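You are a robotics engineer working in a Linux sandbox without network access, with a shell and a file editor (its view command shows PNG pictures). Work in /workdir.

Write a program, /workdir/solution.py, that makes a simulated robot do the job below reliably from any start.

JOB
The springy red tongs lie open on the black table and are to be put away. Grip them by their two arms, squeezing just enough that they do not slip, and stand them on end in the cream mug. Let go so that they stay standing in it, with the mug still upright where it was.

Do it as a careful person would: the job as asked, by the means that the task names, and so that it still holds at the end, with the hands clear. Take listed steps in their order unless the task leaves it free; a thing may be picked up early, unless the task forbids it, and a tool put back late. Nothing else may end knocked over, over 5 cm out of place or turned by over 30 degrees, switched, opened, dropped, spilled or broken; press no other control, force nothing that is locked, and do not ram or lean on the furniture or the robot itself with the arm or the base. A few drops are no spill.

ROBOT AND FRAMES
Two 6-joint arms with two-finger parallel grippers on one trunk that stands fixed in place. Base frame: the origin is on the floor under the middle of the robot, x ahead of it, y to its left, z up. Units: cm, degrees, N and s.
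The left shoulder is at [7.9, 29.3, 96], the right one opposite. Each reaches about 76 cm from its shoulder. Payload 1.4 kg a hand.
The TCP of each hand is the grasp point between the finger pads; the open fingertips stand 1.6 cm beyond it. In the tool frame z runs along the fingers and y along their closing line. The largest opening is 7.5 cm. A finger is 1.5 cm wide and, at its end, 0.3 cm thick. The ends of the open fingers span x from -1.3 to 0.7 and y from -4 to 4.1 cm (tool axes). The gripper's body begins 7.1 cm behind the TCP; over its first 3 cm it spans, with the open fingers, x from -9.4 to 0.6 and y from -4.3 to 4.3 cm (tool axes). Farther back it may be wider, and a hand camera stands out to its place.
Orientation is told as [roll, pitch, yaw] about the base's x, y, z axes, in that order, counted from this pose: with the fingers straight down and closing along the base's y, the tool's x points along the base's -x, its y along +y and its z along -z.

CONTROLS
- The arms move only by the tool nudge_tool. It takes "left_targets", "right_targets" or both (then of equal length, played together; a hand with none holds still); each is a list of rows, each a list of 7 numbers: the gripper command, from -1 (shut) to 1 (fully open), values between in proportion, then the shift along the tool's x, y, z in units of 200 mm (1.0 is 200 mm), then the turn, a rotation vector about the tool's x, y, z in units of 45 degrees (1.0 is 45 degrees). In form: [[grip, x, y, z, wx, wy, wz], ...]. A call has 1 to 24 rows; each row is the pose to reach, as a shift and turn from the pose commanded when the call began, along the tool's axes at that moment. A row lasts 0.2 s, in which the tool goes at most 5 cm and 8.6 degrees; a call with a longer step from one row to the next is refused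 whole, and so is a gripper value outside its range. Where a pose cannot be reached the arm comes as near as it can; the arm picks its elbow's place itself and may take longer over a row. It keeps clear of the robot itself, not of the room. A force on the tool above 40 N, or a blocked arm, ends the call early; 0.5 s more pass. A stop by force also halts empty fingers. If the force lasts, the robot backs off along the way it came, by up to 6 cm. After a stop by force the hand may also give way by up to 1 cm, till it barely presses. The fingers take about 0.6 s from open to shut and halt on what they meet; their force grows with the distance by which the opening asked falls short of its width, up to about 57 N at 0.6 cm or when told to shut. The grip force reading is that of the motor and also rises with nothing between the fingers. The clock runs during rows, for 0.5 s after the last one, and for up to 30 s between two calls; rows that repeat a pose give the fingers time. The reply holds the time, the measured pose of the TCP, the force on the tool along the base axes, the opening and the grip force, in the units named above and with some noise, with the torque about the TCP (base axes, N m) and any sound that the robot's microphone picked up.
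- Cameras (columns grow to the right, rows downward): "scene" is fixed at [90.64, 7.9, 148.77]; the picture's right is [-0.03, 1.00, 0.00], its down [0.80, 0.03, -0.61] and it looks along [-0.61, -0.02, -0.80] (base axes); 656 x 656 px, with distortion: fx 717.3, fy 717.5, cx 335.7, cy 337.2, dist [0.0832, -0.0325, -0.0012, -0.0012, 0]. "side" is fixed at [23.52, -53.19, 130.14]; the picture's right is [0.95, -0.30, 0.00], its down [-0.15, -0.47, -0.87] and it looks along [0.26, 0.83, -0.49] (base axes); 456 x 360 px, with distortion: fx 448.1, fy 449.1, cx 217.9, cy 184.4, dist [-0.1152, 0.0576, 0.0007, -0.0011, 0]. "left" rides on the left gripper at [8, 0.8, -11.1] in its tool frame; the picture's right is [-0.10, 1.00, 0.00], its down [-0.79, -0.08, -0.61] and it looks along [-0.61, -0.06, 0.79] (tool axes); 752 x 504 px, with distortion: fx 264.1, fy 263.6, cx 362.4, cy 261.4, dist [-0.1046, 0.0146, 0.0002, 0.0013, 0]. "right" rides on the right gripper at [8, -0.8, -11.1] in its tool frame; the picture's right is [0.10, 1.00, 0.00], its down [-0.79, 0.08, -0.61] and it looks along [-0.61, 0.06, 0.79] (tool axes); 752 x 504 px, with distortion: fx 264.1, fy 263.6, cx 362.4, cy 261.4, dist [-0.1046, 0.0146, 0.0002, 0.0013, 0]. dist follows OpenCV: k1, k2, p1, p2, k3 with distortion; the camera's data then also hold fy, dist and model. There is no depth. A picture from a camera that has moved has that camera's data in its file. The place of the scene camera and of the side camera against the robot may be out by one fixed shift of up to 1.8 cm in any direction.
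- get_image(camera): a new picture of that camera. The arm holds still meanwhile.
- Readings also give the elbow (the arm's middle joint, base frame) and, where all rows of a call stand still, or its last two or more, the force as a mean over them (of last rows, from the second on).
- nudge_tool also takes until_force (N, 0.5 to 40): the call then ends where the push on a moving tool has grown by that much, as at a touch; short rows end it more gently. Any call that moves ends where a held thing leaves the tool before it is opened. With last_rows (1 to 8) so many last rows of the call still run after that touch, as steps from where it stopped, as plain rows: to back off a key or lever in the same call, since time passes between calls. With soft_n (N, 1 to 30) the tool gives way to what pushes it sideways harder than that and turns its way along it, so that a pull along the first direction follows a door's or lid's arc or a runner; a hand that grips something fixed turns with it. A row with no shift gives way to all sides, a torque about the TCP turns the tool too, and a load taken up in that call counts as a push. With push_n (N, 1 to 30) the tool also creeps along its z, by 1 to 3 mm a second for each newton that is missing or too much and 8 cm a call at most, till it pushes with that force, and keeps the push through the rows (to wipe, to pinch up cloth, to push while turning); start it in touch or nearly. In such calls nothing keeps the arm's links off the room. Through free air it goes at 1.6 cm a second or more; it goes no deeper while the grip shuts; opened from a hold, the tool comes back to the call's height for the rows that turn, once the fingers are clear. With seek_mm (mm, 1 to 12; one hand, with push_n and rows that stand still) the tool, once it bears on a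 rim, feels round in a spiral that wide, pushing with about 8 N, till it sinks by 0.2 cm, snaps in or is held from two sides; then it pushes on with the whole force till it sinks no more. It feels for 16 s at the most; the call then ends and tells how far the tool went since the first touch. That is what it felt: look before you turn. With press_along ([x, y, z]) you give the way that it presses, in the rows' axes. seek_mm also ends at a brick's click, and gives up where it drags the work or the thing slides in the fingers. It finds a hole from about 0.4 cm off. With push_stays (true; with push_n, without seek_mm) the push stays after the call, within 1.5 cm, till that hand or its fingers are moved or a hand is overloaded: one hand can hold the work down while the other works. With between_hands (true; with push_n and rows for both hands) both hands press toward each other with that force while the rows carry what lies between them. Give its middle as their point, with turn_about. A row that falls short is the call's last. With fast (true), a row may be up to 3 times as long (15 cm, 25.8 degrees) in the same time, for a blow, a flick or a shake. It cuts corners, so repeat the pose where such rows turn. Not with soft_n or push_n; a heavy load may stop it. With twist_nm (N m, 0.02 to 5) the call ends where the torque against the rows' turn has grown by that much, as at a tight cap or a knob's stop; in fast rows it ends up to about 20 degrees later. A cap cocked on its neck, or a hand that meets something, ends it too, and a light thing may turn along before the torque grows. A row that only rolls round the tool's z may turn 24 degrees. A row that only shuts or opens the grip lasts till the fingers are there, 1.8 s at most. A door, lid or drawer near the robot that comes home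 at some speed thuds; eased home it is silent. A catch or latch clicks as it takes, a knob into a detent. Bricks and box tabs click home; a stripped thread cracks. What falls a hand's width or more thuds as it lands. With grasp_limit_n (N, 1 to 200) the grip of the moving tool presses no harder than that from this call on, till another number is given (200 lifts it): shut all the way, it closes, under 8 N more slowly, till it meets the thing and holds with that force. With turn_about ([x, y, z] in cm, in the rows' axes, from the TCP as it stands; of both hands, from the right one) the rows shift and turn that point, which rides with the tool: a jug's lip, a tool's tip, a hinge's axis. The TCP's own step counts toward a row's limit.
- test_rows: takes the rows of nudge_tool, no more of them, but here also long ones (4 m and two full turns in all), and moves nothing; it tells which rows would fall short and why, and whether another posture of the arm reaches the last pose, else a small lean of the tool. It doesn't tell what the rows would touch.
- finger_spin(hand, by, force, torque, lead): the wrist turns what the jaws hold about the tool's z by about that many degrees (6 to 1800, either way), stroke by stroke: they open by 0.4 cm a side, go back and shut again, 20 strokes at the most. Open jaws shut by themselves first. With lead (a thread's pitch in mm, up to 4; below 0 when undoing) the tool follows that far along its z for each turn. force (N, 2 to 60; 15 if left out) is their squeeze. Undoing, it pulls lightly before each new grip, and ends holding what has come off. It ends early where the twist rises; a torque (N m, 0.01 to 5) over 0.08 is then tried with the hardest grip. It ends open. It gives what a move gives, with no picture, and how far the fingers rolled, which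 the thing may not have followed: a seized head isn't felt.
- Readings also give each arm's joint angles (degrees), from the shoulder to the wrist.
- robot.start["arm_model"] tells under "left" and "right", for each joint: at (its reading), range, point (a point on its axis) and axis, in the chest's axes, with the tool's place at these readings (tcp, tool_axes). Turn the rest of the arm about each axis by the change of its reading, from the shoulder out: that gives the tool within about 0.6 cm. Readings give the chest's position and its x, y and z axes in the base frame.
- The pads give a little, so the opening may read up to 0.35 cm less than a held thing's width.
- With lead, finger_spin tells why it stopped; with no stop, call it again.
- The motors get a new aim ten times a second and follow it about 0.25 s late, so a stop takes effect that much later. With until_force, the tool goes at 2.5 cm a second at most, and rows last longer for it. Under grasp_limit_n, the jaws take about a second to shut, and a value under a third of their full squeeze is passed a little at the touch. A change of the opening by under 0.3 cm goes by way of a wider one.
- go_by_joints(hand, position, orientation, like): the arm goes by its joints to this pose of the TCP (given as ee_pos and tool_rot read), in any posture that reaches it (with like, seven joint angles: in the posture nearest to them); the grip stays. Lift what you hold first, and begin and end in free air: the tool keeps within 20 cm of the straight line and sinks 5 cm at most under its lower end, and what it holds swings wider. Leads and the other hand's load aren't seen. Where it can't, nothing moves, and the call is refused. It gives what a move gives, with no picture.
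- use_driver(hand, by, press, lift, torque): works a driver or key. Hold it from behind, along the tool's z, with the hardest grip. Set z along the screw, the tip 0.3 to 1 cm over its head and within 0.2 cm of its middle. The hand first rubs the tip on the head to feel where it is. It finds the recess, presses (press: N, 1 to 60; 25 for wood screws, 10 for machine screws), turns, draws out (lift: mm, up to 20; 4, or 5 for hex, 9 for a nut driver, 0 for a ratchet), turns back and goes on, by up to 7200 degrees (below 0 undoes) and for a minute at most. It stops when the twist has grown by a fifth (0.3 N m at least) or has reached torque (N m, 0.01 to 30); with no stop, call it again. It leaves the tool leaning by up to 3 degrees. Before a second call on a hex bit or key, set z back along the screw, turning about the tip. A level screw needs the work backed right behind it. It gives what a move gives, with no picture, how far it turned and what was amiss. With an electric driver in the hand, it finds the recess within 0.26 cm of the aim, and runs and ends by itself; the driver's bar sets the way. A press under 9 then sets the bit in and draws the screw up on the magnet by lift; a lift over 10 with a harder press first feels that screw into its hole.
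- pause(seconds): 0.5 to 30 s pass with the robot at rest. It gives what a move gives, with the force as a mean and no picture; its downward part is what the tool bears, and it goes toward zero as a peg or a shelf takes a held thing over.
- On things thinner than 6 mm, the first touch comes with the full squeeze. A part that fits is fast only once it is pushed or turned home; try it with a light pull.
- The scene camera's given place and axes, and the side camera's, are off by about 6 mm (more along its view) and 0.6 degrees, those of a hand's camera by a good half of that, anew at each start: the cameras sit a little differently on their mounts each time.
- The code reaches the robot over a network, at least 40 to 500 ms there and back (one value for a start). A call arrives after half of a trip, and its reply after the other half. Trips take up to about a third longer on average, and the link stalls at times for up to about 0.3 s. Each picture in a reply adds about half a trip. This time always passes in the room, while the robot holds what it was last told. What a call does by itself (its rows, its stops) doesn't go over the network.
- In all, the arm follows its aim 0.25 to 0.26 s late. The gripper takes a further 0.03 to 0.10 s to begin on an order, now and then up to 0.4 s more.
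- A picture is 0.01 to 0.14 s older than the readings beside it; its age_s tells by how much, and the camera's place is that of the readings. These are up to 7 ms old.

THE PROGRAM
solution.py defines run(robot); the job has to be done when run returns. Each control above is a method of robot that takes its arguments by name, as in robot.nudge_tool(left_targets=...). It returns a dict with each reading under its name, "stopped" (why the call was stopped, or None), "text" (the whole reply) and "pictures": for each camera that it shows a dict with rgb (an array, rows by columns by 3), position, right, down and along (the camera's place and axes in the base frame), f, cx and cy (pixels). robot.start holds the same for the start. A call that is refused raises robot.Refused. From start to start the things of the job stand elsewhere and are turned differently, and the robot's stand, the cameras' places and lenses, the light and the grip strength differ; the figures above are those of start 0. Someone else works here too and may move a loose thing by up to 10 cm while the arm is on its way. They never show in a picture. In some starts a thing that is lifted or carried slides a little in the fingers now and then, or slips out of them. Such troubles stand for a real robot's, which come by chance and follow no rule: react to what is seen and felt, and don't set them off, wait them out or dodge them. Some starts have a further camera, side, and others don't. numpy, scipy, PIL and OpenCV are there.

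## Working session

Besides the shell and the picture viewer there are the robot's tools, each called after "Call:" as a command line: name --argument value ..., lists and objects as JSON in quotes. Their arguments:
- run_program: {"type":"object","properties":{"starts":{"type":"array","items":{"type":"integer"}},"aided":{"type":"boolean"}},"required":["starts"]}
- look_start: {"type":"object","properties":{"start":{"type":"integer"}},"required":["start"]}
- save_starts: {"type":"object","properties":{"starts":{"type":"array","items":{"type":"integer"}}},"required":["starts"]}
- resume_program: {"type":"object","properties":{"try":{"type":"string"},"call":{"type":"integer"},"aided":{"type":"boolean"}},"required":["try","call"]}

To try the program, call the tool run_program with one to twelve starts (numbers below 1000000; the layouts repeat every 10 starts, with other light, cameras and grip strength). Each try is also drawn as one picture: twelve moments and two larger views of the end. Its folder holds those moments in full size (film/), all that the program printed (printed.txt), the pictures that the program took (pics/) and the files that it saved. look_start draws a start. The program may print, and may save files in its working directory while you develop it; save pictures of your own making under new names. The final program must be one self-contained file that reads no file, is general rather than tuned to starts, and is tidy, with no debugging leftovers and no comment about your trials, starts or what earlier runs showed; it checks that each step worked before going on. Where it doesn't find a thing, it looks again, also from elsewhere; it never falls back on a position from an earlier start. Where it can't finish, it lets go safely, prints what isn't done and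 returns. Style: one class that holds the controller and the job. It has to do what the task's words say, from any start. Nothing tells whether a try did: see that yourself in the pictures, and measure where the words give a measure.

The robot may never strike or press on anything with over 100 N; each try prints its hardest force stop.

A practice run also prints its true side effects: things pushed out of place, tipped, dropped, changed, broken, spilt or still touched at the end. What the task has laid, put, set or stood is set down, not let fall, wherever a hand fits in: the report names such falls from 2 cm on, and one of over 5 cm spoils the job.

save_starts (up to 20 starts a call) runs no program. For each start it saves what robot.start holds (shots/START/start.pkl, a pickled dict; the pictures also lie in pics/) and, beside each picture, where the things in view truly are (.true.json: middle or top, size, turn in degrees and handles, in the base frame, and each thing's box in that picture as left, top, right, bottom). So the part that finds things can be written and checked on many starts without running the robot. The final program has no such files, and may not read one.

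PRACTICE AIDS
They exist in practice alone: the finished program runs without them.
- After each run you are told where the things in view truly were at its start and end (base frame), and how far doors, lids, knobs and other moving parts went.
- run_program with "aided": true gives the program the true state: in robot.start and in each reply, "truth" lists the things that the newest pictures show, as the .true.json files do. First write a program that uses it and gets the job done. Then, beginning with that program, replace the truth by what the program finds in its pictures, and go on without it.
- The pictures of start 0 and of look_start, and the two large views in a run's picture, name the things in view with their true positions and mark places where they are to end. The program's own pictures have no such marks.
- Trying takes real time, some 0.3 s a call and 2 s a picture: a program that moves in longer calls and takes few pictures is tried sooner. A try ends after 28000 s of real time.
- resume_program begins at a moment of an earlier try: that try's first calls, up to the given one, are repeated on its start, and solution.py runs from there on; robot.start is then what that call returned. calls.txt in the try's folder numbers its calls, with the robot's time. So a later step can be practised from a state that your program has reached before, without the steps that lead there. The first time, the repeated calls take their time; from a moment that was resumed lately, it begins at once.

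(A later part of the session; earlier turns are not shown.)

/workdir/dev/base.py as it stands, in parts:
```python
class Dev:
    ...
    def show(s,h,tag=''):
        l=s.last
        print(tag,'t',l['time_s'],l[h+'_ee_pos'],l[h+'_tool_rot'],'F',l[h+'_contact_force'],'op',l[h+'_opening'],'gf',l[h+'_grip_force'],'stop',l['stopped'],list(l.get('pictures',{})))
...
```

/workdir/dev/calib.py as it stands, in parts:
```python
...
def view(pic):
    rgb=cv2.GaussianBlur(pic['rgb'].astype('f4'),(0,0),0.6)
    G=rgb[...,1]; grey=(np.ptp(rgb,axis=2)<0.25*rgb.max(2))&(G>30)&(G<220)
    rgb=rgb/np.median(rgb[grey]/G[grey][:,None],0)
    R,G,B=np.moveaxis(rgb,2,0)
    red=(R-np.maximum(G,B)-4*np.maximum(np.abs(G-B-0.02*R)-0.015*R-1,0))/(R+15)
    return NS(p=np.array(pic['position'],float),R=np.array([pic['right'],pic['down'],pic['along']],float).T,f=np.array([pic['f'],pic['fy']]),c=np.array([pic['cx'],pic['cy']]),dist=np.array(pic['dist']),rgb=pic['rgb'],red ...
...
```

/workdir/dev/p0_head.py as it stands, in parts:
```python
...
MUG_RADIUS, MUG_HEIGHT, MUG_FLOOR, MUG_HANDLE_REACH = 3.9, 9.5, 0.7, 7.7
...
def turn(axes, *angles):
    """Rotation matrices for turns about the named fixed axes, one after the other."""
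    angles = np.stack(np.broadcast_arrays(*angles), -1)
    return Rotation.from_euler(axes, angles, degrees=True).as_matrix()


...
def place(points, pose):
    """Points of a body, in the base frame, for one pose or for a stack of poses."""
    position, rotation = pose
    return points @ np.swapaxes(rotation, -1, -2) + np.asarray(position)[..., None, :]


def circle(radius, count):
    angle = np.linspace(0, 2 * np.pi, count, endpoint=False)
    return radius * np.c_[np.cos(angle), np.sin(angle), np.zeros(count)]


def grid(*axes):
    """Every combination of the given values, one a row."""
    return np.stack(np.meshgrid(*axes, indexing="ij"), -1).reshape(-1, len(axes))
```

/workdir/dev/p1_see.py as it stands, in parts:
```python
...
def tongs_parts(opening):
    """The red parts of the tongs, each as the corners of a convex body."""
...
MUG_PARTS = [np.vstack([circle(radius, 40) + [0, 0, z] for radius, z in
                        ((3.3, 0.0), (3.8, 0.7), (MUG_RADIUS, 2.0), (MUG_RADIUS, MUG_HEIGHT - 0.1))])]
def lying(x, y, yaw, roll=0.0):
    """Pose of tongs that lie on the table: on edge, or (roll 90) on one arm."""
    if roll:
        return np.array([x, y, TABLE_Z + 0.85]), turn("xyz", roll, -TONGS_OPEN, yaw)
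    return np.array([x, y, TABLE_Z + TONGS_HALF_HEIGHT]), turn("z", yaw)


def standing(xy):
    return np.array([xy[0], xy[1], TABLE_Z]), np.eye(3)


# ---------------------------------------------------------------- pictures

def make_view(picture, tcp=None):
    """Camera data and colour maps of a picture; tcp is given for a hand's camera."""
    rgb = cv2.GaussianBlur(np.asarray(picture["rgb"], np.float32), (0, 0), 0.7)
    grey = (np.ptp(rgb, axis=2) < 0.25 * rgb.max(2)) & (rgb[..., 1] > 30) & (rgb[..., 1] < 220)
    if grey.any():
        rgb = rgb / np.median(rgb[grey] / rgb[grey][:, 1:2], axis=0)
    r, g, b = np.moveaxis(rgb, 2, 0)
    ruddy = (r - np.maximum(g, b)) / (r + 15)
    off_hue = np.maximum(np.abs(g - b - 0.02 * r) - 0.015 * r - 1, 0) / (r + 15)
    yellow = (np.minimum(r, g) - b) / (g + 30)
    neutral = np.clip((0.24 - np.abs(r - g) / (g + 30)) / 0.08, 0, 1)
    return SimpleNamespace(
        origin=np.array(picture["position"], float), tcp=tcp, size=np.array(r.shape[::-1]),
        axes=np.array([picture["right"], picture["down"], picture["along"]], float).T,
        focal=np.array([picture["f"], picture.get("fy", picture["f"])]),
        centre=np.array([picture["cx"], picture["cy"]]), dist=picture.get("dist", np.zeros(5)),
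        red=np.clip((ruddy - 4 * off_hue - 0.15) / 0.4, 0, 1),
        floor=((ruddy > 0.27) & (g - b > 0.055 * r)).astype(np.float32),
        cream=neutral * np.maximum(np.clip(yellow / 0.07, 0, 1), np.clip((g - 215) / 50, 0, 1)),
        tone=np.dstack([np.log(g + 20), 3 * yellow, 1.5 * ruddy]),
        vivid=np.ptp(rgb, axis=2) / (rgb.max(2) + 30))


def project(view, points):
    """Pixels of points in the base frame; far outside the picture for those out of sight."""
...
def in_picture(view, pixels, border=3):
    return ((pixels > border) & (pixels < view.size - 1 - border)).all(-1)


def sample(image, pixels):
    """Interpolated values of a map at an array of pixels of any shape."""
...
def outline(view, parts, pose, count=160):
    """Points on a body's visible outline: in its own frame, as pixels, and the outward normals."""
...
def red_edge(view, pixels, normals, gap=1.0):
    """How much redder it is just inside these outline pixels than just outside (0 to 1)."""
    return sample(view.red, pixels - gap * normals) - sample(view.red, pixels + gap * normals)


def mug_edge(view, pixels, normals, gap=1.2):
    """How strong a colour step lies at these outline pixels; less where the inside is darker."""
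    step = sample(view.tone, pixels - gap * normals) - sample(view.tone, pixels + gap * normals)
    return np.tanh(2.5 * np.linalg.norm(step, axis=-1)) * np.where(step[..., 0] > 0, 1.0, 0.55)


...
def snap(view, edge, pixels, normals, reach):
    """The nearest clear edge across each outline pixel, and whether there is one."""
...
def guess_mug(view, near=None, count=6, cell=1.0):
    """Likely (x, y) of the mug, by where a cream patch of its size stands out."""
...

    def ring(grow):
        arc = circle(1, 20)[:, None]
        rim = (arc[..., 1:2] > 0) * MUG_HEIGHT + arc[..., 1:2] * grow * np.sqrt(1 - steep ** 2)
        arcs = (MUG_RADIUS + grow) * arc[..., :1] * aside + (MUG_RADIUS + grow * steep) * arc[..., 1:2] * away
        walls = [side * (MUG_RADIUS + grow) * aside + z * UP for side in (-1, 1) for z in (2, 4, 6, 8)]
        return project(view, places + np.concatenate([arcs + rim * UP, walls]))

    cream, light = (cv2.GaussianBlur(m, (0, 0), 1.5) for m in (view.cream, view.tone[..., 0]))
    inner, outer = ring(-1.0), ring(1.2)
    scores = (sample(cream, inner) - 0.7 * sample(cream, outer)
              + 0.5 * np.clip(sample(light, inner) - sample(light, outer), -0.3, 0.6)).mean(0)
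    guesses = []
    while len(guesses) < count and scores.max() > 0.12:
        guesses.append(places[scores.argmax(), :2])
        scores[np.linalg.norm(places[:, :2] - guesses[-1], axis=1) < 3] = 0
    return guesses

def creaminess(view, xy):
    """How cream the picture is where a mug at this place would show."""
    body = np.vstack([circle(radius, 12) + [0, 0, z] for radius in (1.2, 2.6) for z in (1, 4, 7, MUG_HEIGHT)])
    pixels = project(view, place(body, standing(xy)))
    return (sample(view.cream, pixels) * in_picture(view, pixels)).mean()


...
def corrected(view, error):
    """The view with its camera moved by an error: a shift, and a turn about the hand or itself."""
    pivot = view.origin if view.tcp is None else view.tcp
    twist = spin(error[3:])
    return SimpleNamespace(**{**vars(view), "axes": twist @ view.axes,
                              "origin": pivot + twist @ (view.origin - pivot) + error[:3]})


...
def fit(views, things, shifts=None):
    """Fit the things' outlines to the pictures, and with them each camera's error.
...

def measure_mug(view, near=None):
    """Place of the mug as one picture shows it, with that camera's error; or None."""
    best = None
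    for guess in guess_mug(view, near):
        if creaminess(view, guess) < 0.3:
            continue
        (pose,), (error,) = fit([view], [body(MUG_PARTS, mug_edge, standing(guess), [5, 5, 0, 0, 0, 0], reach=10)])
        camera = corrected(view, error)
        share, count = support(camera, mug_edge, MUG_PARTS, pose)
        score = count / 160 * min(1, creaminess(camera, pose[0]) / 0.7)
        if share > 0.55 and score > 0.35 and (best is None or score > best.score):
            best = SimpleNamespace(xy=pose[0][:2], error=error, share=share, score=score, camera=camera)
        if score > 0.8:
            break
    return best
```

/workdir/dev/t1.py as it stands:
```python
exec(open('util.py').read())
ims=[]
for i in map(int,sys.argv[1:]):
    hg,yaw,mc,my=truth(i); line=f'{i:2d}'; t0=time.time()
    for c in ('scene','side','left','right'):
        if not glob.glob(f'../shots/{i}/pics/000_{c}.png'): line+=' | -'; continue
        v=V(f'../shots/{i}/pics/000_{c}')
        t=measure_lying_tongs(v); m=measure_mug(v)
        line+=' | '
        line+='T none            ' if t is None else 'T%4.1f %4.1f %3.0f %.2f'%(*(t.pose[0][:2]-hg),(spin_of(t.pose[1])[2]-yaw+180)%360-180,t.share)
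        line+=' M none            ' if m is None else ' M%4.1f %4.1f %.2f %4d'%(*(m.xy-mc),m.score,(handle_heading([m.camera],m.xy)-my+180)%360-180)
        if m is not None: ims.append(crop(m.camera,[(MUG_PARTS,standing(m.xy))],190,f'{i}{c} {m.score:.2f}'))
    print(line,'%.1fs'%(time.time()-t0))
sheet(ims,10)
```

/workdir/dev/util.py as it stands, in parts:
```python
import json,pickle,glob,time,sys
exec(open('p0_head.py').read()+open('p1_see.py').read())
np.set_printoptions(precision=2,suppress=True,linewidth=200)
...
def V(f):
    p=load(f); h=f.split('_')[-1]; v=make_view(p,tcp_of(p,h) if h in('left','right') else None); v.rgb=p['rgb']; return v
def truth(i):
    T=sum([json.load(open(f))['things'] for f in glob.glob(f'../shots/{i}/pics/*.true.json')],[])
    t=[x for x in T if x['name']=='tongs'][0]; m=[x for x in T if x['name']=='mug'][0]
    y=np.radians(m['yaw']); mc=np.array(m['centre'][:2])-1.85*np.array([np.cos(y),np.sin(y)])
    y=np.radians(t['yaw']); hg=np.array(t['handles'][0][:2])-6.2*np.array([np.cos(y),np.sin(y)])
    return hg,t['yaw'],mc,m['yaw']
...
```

View /workdir/dev/a.png

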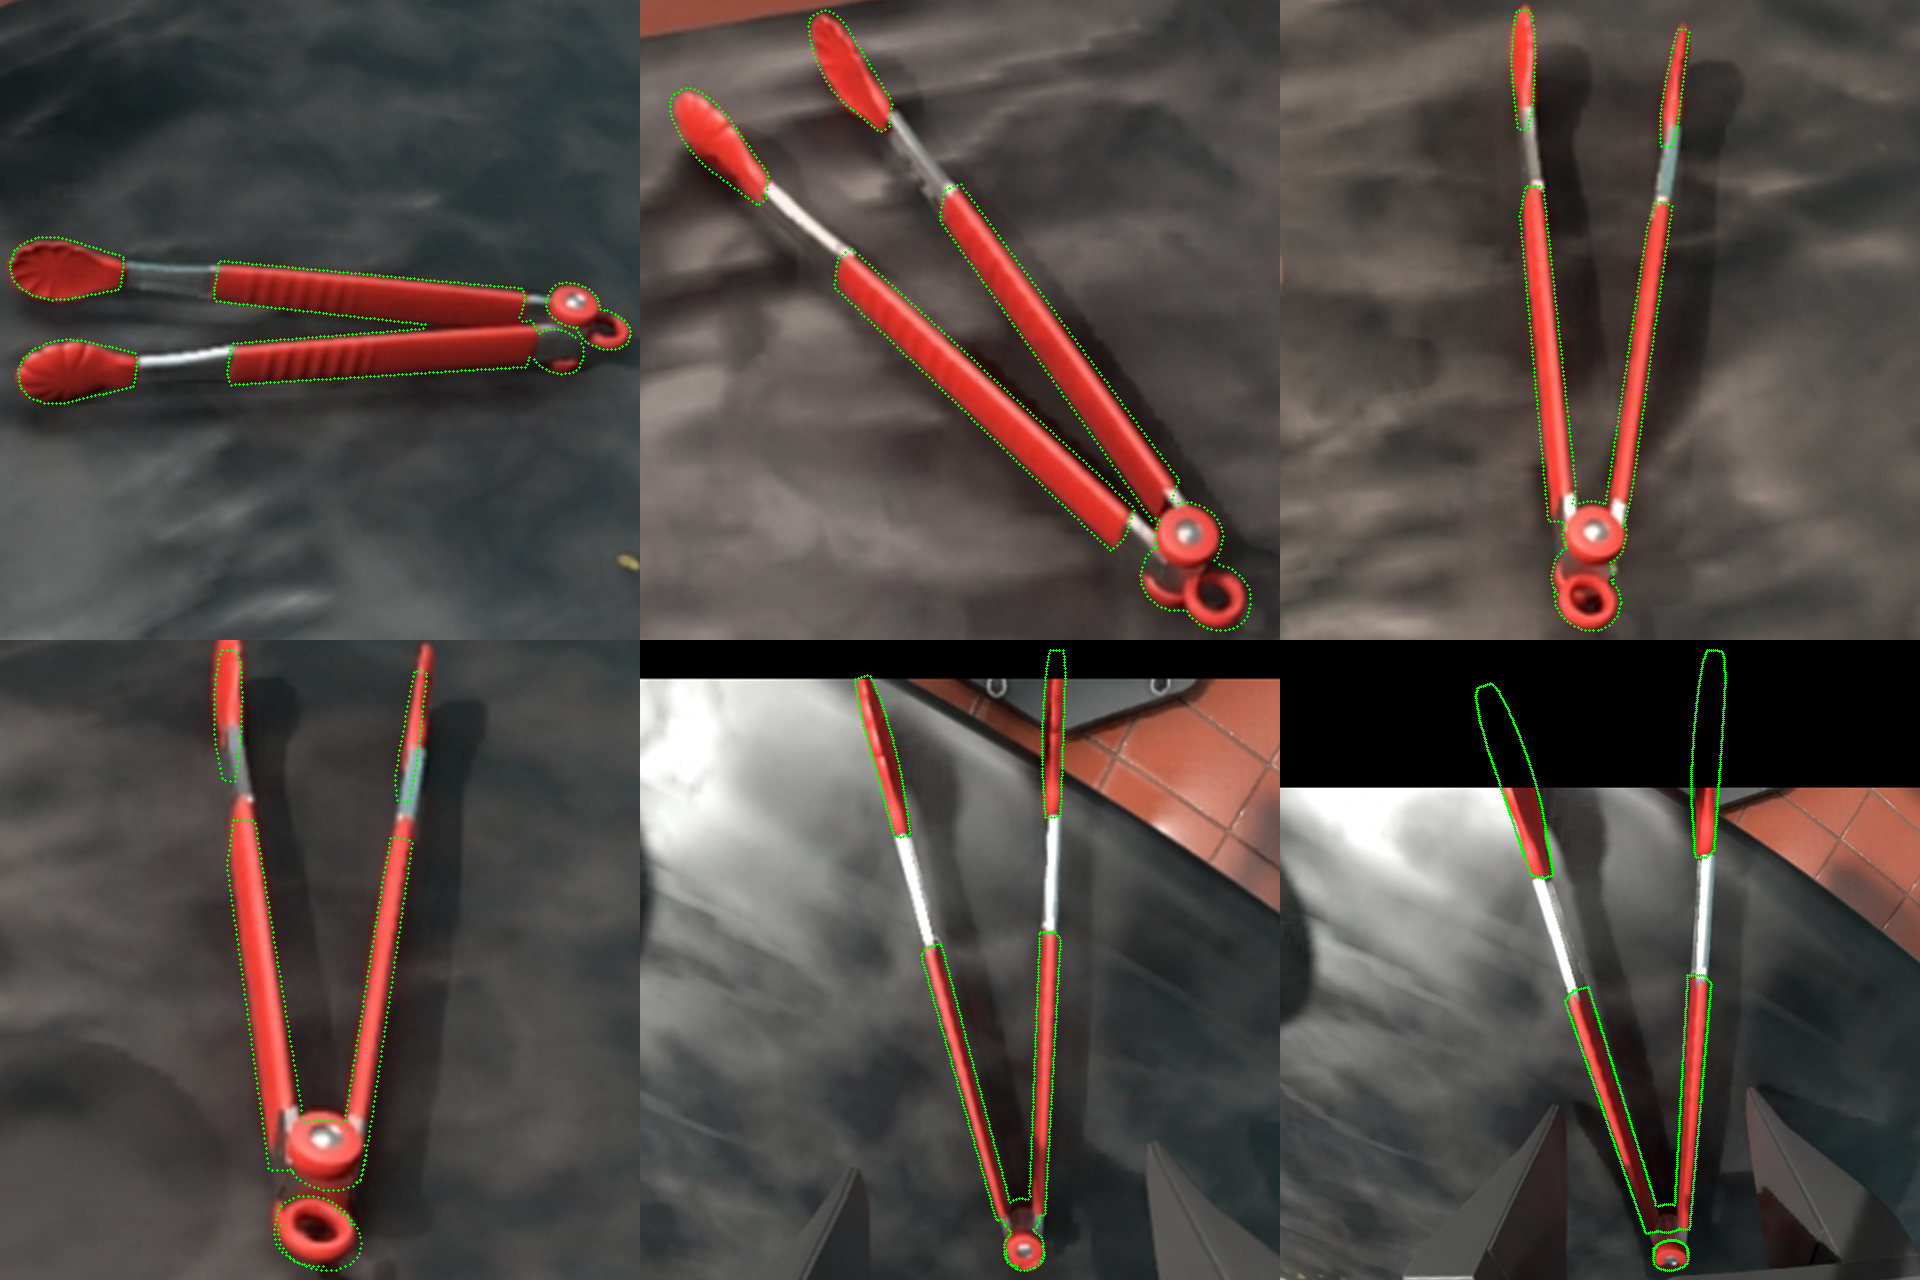

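```bash
cd /workdir/dev; python3 - <<'E'
s=open('p0_head.py').read()
s=s.replace('''    return Rotation.from_euler(axes, angles, degrees=True).as_matrix()''','''    turns = Rotation.from_euler(axes, angles.reshape(-1, len(axes)), degrees=True)
    return turns.as_matrix().reshape(angles.shape[:-1] + (3, 3))''')
open('p0_head.py','w').write(s)
E
rm a.png; python3 t1.py $(seq 0 19)
```

```text
 0 | T-2.0 -1.1  -0 0.99 M-0.3 -0.5 0.95   -3 | T-1.6 -1.2   0 0.92 M-2.0 -1.9 0.80    7 | T 0.5 -1.9   0 0.79 M19.4 -32.2 0.52  137 | T 0.4 -3.0  -3 0.59 M-1.9 -3.5 0.71  -23 2.4s
 1 | T 1.8 -2.0   0 0.95 M-0.3  1.3 0.97   -1 | T 0.7 -0.9   0 0.97 M-0.3 -1.1 0.70   -1 | T 0.8 -3.2  -1 0.88 M-1.9  0.3 0.78  -21 | T none             M-1.9  0.2 0.84 -131 1.9s
 2 | T-0.1  1.8   1 0.93 M 1.4  0.2 0.90    7 | T 0.3  1.1   0 0.96 M-0.2  1.1 0.43  167 | T none             M21.5 -15.8 0.56  107 | T none             M-0.4 -0.3 0.74  -13 2.2s
 3 | T-1.3 -1.2  -0 0.97 M 1.0 -0.5 0.95    0 | T-0.3 -3.3  -0 0.92 M-0.7  0.8 0.68    0 | T-1.6 -2.0  -5 0.83 M18.1 -25.0 0.49 -150 | T none             M-0.3  1.3 0.68    0 2.3s
 4 | T 1.2 -0.2   0 0.96 M 2.0 -0.1 0.91   -1 | T 0.3 -2.4  -0 0.88 M22.4 32.6 0.62  -91 | T none             M 0.4  1.9 0.68  149 | T none             M-1.7  1.5 0.83  -61 2.1s
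 5 | T-0.3  1.1  -0 0.93 M 0.7 -0.5 0.96    1 | T-0.4  0.7   0 0.97 M 0.7  1.1 0.45  171 | T 1.8  0.4  -2 0.93 M-1.2  1.0 0.90   -9 | T 2.5  0.2  -0 0.66 M 0.6  0.2 0.79   -9 1.8s
 6 | T 0.0 -0.8  -0 0.95 M 0.8  1.2 0.94    1 | T 1.1 -1.0   0 0.93 M 0.8 -1.1 1.00   -9 | T 2.3  1.5  -0 0.96 M27.3 -25.8 0.54   91 | T none             M 1.6 -4.2 0.72  171 1.9s
 7 | T 0.4  1.1   0 0.98 M 0.6 -0.1 0.92  -21 | T-0.3 -1.3   1 0.96 M-0.4 -0.5 0.53  169 | T 2.0 -0.5  -1 0.96 M-0.8  1.2 0.91   -1 | T none             M-0.3 -1.2 0.89  -11 1.7s
 8 | T 0.2  0.8   0 0.99 M 0.9 -0.2 0.97   -4 | T 0.4  0.7   0 0.92 M 0.3 -0.9 0.60   16 | T 1.3 -0.6   0 0.97 M-4.7 -1.1 0.86   16 | T 0.5  1.8  -1 0.96 M-1.1  0.0 0.96   -4 1.8s
 9 | T 0.8  0.2  -0 0.95 M 0.2 -0.4 0.97    0 | T-1.3 -3.3  -0 0.91 M-0.6 -0.5 0.54   20 | T 2.1  2.4  -0 0.89 M-0.8  1.1 0.62   90 | T none             M-1.5 -0.7 0.75    0 2.1s
10 | T-1.5 -1.5   0 0.98 M 0.1 -0.3 0.96   -3 | T-0.5  0.1   1 0.99 M 0.5  0.1 0.79   -3 | T 1.0 -2.4   1 0.75 M14.8 -28.2 0.62  117 | T 1.0 -2.3  -4 0.55 M-3.4 -7.7 0.57  177 2.3s
11 | T-0.7 -0.4   0 0.93 M-0.7  0.2 0.99 -171 | T 1.5 -2.2   0 0.92 M-0.6  1.4 0.68   -1 | T 1.2 -0.5  -1 0.88 M15.5 -24.3 0.64  159 | T none             M-1.9 -0.1 0.89 -121 2.0s
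12 | T-1.7  1.4   0 0.96 M 0.7 -0.4 0.92    7 | T-0.8 -1.0  -1 0.90 M 0.3  0.2 0.46    7 | T-0.7 -0.1  -1 0.97 M-2.2 -0.0 0.78  -23 | T none             M-1.9  0.0 0.76  127 2.2s
13 | T-0.5 -0.1  -0 0.95 M 1.2 -0.5 0.89    0 | T-0.7 -1.8  -0 0.88 M 1.0  1.0 0.47  -10 | T-5.1 -2.5  -4 0.71 M-6.2 -0.9 0.73    0 | T 0.6 -1.4  -2 0.72 M-2.2 -0.5 0.82  -10 2.2s
14 | T-0.3 -1.9  -1 0.98 M 1.7 -1.3 0.86   -1 | T-1.1 -1.9  -0 0.96 M 0.2  1.2 0.54   -1 | T 0.5 -1.3   1 0.94 M none             | T none             M 0.0  1.6 0.70  -11 2.1s
15 | T-0.0  1.1  -0 0.97 M 0.9  2.0 0.63   51 | T-0.0  0.7   0 0.94 M 0.7 -1.5 0.83    1 | T 1.2  0.1  -0 0.94 M-1.2  1.0 0.97    1 | T none             M-1.0  0.5 0.95   -9 1.7s
16 | T 1.5 -0.0  -0 0.84 M 1.0 -0.1 0.92    1 | T 0.2 -2.3  -1 0.93 M 0.4  0.8 0.83    1 | T 3.0  1.9   1 0.89 M27.0 -26.1 0.47   91 | T none             M 0.5 -3.2 0.89  141 2.1s
17 | T 1.4 -0.5   1 0.93 M 2.0  0.3 0.88   -1 | T 1.1  0.0  -2 0.79 M 0.5 -1.7 0.64   19 | T 0.4 -1.0  -0 0.80 M-2.2  0.8 0.86   -1 | T none             M-0.5 -1.1 0.95  -11 2.2s
18 | T 0.1 -0.2  -1 0.99 M 0.0 -0.5 0.96   -4 | T 1.4 -0.9   0 0.97 M-0.4  0.3 0.60   -4 | T 1.6  0.4   0 0.79 M 0.0  1.0 0.94   -4 | T 1.3  2.3  -0 0.98 M-0.1  0.9 0.76   -4 2.2s
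19 | T 2.4 -1.2  -0 0.96 M 1.2 -2.4 0.97   10 | T 0.6 -1.6  -1 0.96 M-0.3 -0.8 0.76  -60 | T 2.5  2.0   0 0.96 M20.2 -19.2 0.68  -40 | T 0.9 -1.8  -2 0.65 M-2.0 -1.2 0.72  160 2.2s
```

View /workdir/dev/a.png

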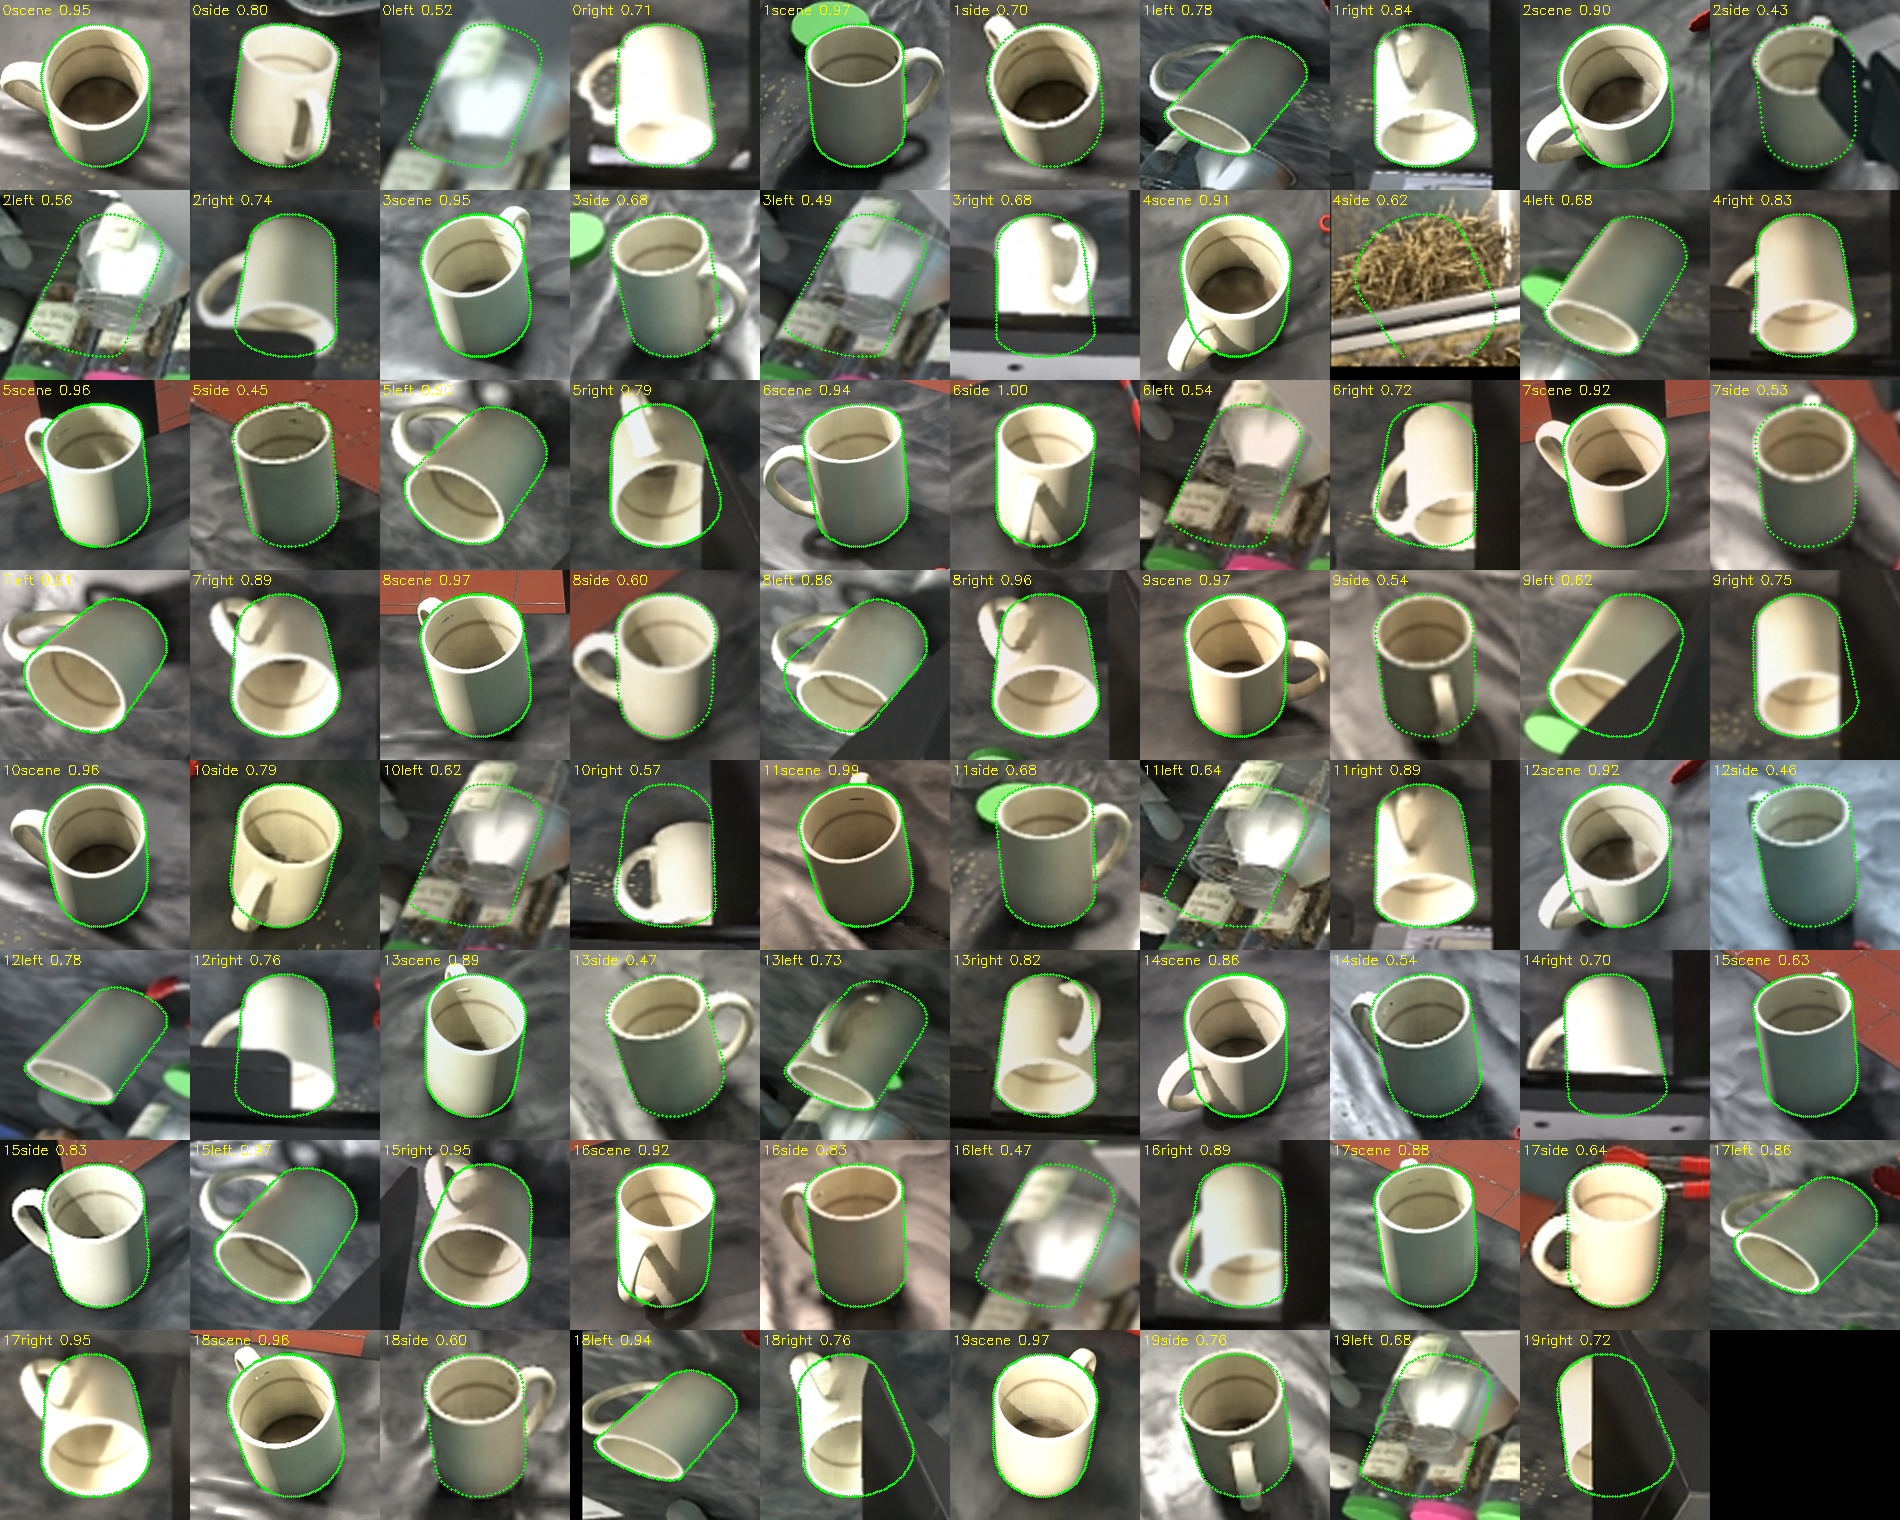

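```bash
cd /workdir/dev; python3 - <<'E'
s=open('p1_see.py').read()
s=s.replace("tone=np.dstack([np.log(g + 20), 3 * yellow, 1.5 * ruddy]),","tone=np.dstack([g, 3 * (g - b), r - g]) / (cv2.dilate(g, np.ones((11, 11))) + 30)[..., None],\n        light=np.log(g + 20),")
s=s.replace("(view.cream, view.tone[..., 0])","(view.cream, view.light)")
s=s.replace("    return np.tanh(2.5 * np.linalg.norm(step, axis=-1)) * np.where(step[..., 0] > 0, 1.0, 0.55)","    return 1.5 * np.sqrt(np.linalg.norm(step, axis=-1)) * np.where(step[..., 0] > 0, 1.0, 0.7) - 0.2")
s=s.replace("""    return sample(view.red, pixels - gap * normals) - sample(view.red, pixels + gap * normals)""","""    edge = pixels + RED_HALO * normals
    return sample(view.red, edge - gap * normals) - sample(view.red, edge + gap * normals)""")
s=s.replace("red=np.clip((ruddy - 4 * off_hue - 0.15) / 0.4, 0, 1),","red=np.clip((ruddy - 4 * off_hue - 0.12) / 0.5, 0, 1),")
s=s.replace("# ---------------------------------------------------------------- pictures\n","# ---------------------------------------------------------------- pictures\n\nRED_HALO = 0.6   # pixels by which red spreads past its true outline\n\n")
s=s.replace('''def creaminess(view, xy):
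    """How cream the picture is where a mug at this place would show."""
    body = np.vstack([circle(radius, 12) + [0, 0, z] for radius in (1.2, 2.6) for z in (1, 4, 7, MUG_HEIGHT)])
    pixels = project(view, place(body, standing(xy)))
    return (sample(view.cream, pixels) * in_picture(view, pixels)).mean()
''','''def mug_likeness(view, xy):
    """How well a picture shows an upright mug here (0 to 1): its outline, colour and smooth wall."""
    _, pixels, normals = outline(view, MUG_PARTS, standing(xy))
    if len(pixels) < 30:
        return 0.0
    edges = np.clip(mug_edge(view, pixels, normals) / 0.4, 0, 1).mean()
    inside = np.vstack([circle(radius, 12) + [0, 0, z] for radius in (1.2, 2.6) for z in (3, 7, MUG_HEIGHT)])
    pixels = project(view, place(inside, standing(xy)))
    cream = (sample(view.cream, pixels) * in_picture(view, pixels)).mean()
    facing = np.degrees(np.arctan2(*(view.origin[:2] - xy)[::-1])) + np.arange(-60, 61, 10)
    wall = place(grid([MUG_RADIUS], [0], np.arange(1.5, 8.6, 1)), (standing(xy)[0], turn("z", facing)))
    smooth = (np.abs(np.diff(sample(view.light, project(view, wall)), 2)) < 0.06).mean()
    return edges * min(1, cream / 0.5) * min(1, smooth / 0.7)
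''')
s=s[:s.index('def measure_mug')]+'''def measure_mug(view, near=None):
    """Place of the mug as one picture shows it, with that camera's error; or None."""
    best = None
    for guess in guess_mug(view, near):
        (pose,), (error,) = fit([view], [body(MUG_PARTS, mug_edge, standing(guess), [5, 5, 0, 0, 0, 0], reach=10)])
        camera = corrected(view, error)
        score = mug_likeness(camera, pose[0][:2])
        if score > 0.3 and (best is None or score > best.score):
            best = SimpleNamespace(xy=pose[0][:2], error=error, score=score, camera=camera)
        if score > 0.75:
            break
    return best

'''
open('p1_see.py','w').write(s)
E
cat > calib2.py <<'E'
exec(open('util.py').read())
# joint calibration of shapes: tongs and mug at their true places, one camera error a view
def mugp(S): return [np.vstack([circle(r,40)+[0,0,z] for r,z in ((S[0],0),(S[1],0.7),(S[2],2.0),(S[3],S[4]))])]
def tp(S):
    g0,g1,gv,gt,gh0,gh1,h0,hv0,hh0,hc,hl,hh,hv1,ht,capr,capw,capt,rs,rr,th,hs=S
    grip=np.array([[s,gv+t,w*h] for s,h in((g0,gh0),(g1,gh1)) for t in(-gt,gt) for w in(-1,1)])
    oval=circle(1,16)[:,[0,2,1]]*[hl,0,hh]+[hc,hv1,0]
    head=np.vstack([np.vstack([oval,[[h0,hv0,-hh0],[h0,hv0,hh0]]])+[0,t,0] for t in(-ht,ht)])
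    P=[np.vstack([circle(rr,16)+[rs,0,w] for w in(-.06,.06)])]
    for side in(-1,1):
        sw=turn('z',side*th).T; P+=[grip*[1,side,1]@sw,head*[1,side,1]@sw,np.vstack([circle(capr,16)+[0,0,side*w] for w in(capw-capt,capw)])]
    return [p+[6.2-hs,0,0] for p in P]
T0=np.array([1.55,12.42,.6,.22,.9,.78,15.97,.52,.66,18.52,1.55,1.48,.4,.12,.82,1.46,.41,-1.35,.86,6.6,6.2]); M0=np.array([3.3,3.8,3.9,3.9,9.4])
data=[]
for i in range(20):
    hg,yaw,mc,my=truth(i)
    fs=[f'../shots/{i}/pics/000_scene']+([f'../shots/{i}/pics/000_left'] if i in(1,5,7,12,15,17,18) else [])+([f'../runs/003_start8/pics/{k}_left' for k in('003','008','011')] if i==8 else [])
    for f in fs:
        v=V(f); things=[body(tongs_parts(6.6),red_edge,lying(*hg,yaw),[0]*6,reach=36,turns=(-4,-2,0,2,4))]
        if 'runs' not in f: things.append(body(MUG_PARTS,mug_edge,standing(mc),[0]*6,reach=30))
        _,(e,)=fit([v],things); data.append([v,e,[t.pose for t in things]])
S=np.r_[T0,M0]; S0=S.copy(); nt=len(T0)
def index(P,pts):
    out=[]
    for p in pts:
        best=None
        for k,part in enumerate(P):
            A=part[:,None]; D=part[None]-A; t=np.clip(((p-A)*D).sum(-1)/((D*D).sum(-1)+1e-9),0,1); d=np.linalg.norm(A+t[...,None]*D-p,axis=-1); i,j=np.unravel_index(d.argmin(),d.shape)
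            if best is None or d[i,j]<best[0]: off=sum(len(x) for x in P[:k]); best=(d[i,j],off+i,off+j,t[i,j])
        out.append(best[1:])
    o=np.array(out); return o[:,0].astype(int),o[:,1].astype(int),o[:,2:]
for it in range(3):
    obs=[]
    for n,(v,e,poses) in enumerate(data):
        c=corrected(v,e)
        for k,pose in enumerate(poses):
            P=[tp(S[:nt]),mugp(S[nt:])][k]; pts,px,nn=outline(c,P,pose,120)
            if len(pts)<20: continue
            ed,ok=snap(c,[red_edge,mug_edge][k],px,nn,3)
            if ok.mean()>.5: obs.append((n,k,*index(P,pts[ok]),ed[ok],nn[ok]))
    def res(S,n,e):
        P=[np.vstack(tp(S[:nt])),np.vstack(mugp(S[nt:]))]; v,_,poses=data[n]; c=corrected(v,e)
        return np.concatenate([((project(c,place(P[k][i]*(1-t)+P[k][j]*t,poses[k]))-ed)*nn).sum(1) for m,k,i,j,t,ed,nn in obs if m==n]+[[]])
    sp=lambda v:np.array([1.1]*3+[.4]*3) if v.tcp is None else np.array([.6]*3+[3]*3)
    def f(z):
        S=z[:len(S0)]; E=z[len(S0):].reshape(-1,6); return np.concatenate([(S-S0)/.5]+[np.r_[res(S,n,e),2*e/sp(data[n][0])] for n,e in enumerate(E)])
    z=np.r_[S,np.concatenate([d[1] for d in data])]
    sizes=[len(res(S,n,d[1]))+6 for n,d in enumerate(data)]; Js=np.zeros((len(S0)+sum(sizes),len(z)),bool); Js[:,:len(S0)]=1; o=len(S0)
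    for n,m in enumerate(sizes): Js[o:o+m,len(S0)+6*n:len(S0)+6*n+6]=1; o+=m
    z=least_squares(f,z,loss='soft_l1',f_scale=.7,jac_sparsity=Js,max_nfev=12,x_scale='jac').x; S=z[:len(S0)]
    for d,e in zip(data,z[len(S0):].reshape(-1,6)): d[1]=e
    print(S)
print(dict(zip('g0 g1 gv gt gh0 gh1 h0 hv0 hh0 hc hl hh hv1 ht capr capw capt rs rr th hs'.split(),S.round(2).tolist())))
for n,d in enumerate(data): print(d[0].tcp is not None,d[1],np.median(np.abs(res(S,n,d[1]))).round(2),end='\n' if n%2 else '   ')
E
time python3 calib2.py
```

```text
[ 1.5  12.22  0.6   0.22  0.86  0.76 15.82  0.5   0.68 18.08  1.66  1.25  0.4   0.14  0.78  1.47  0.43 -1.36  0.85  6.6   6.79  3.37  3.83  3.87  3.97  9.56]
[ 1.55 12.14  0.59  0.21  0.85  0.76 15.71  0.5   0.6  17.95  1.75  1.36  0.39  0.13  0.79  1.45  0.42 -1.33  0.84  6.57  7.02  3.44  3.84  3.85  3.99  9.55]
[ 1.57 12.1   0.58  0.22  0.84  0.76 15.67  0.51  0.54 18.03  1.65  1.41  0.37  0.13  0.8   1.43  0.41 -1.32  0.84  6.59  7.1   3.48  3.84  3.91  3.99  9.55]
{'g0': 1.57, 'g1': 12.1, 'gv': 0.58, 'gt': 0.22, 'gh0': 0.84, 'gh1': 0.76, 'h0': 15.67, 'hv0': 0.51, 'hh0': 0.54, 'hc': 18.03, 'hl': 1.65, 'hh': 1.41, 'hv1': 0.37, 'ht': 0.13, 'capr': 0.8, 'capw': 1.43, 'capt': 0.41, 'rs': -1.32, 'rr': 0.84, 'th': 6.59, 'hs': 7.1}
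False [-0.2   0.62 -0.93 -0.05 -0.55  0.15] 0.24   False [-0.38  0.54 -0.72  0.01  0.04  0.08] 0.41
True [-0.42  0.62  0.22 -1.02 -0.66  1.33] 0.31   False [-1.3  -0.22 -1.07 -0.28 -0.14 -0.42] 0.36
False [-0.96  0.07 -0.92  0.56 -0.58 -0.16] 0.28   False [-1.9   0.7  -2.22 -0.82 -0.02 -0.03] 0.25
False [ 0.29  0.32 -0.88  0.25  0.05  0.06] 0.3   True [-0.11  0.04  0.08 -1.81  0.42  1.09] 0.24
False [ 0.07 -0.16 -1.48 -0.39  0.12  0.09] 0.2   False [ 0.26 -0.19 -0.91  0.15  0.36 -0.12] 0.3
True [-0.57  0.01 -0.64 -1.8   0.19  1.2 ] 0.34   False [-0.25  0.25 -1.6  -0.33  0.02 -0.23] 0.23
True [ 0.05 -0.1  -0.86  3.34 -1.26 -0.51] 0.29   True [ 0.17  0.12 -0.72  3.42 -0.49 -0.57] 0.48
True [ 0.1   0.21 -0.69  3.32 -0.54 -0.34] 0.48   False [ 0.19  0.5  -0.93 -0.25 -0.15  0.26] 0.29
False [-0.42  0.   -0.11  0.35 -0.46 -0.38] 0.25   False [ 0.77  0.02 -0.47  0.08 -0.85 -0.14] 0.34
False [-0.42  0.51 -1.35  0.06 -0.27 -0.19] 0.28   True [-0.1   0.26 -0.01  0.23 -0.71  1.4 ] 0.29
False [-0.84  0.23 -1.72 -0.05 -0.11  0.23] 0.29   False [-1.07  0.87 -1.5   0.76 -0.01  0.04] 0.31
False [-0.37 -0.2  -0.98 -0.07 -0.04  0.68] 0.27   True [ 0.27  0.1  -0.69 -0.94  0.87  0.82] 0.25
False [-0.82  0.27 -1.66 -0.3  -0.82  0.38] 0.37   False [-0.37  0.26 -0.43  0.08  0.05 -0.38] 0.35
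True [-0.14  0.39 -0.39 -1.88 -0.85  1.46] 0.24   False [ 0.    1.02 -0.34 -0.   -0.23  0.38] 0.29
True [-0.15  0.01  0.07  0.96  0.22 -0.25] 0.27   False [-1.16  1.97 -2.09 -0.08  0.27 -0.06] 0.34
real	0m40.913s
user	0m40.566s
sys	0m0.599s
```

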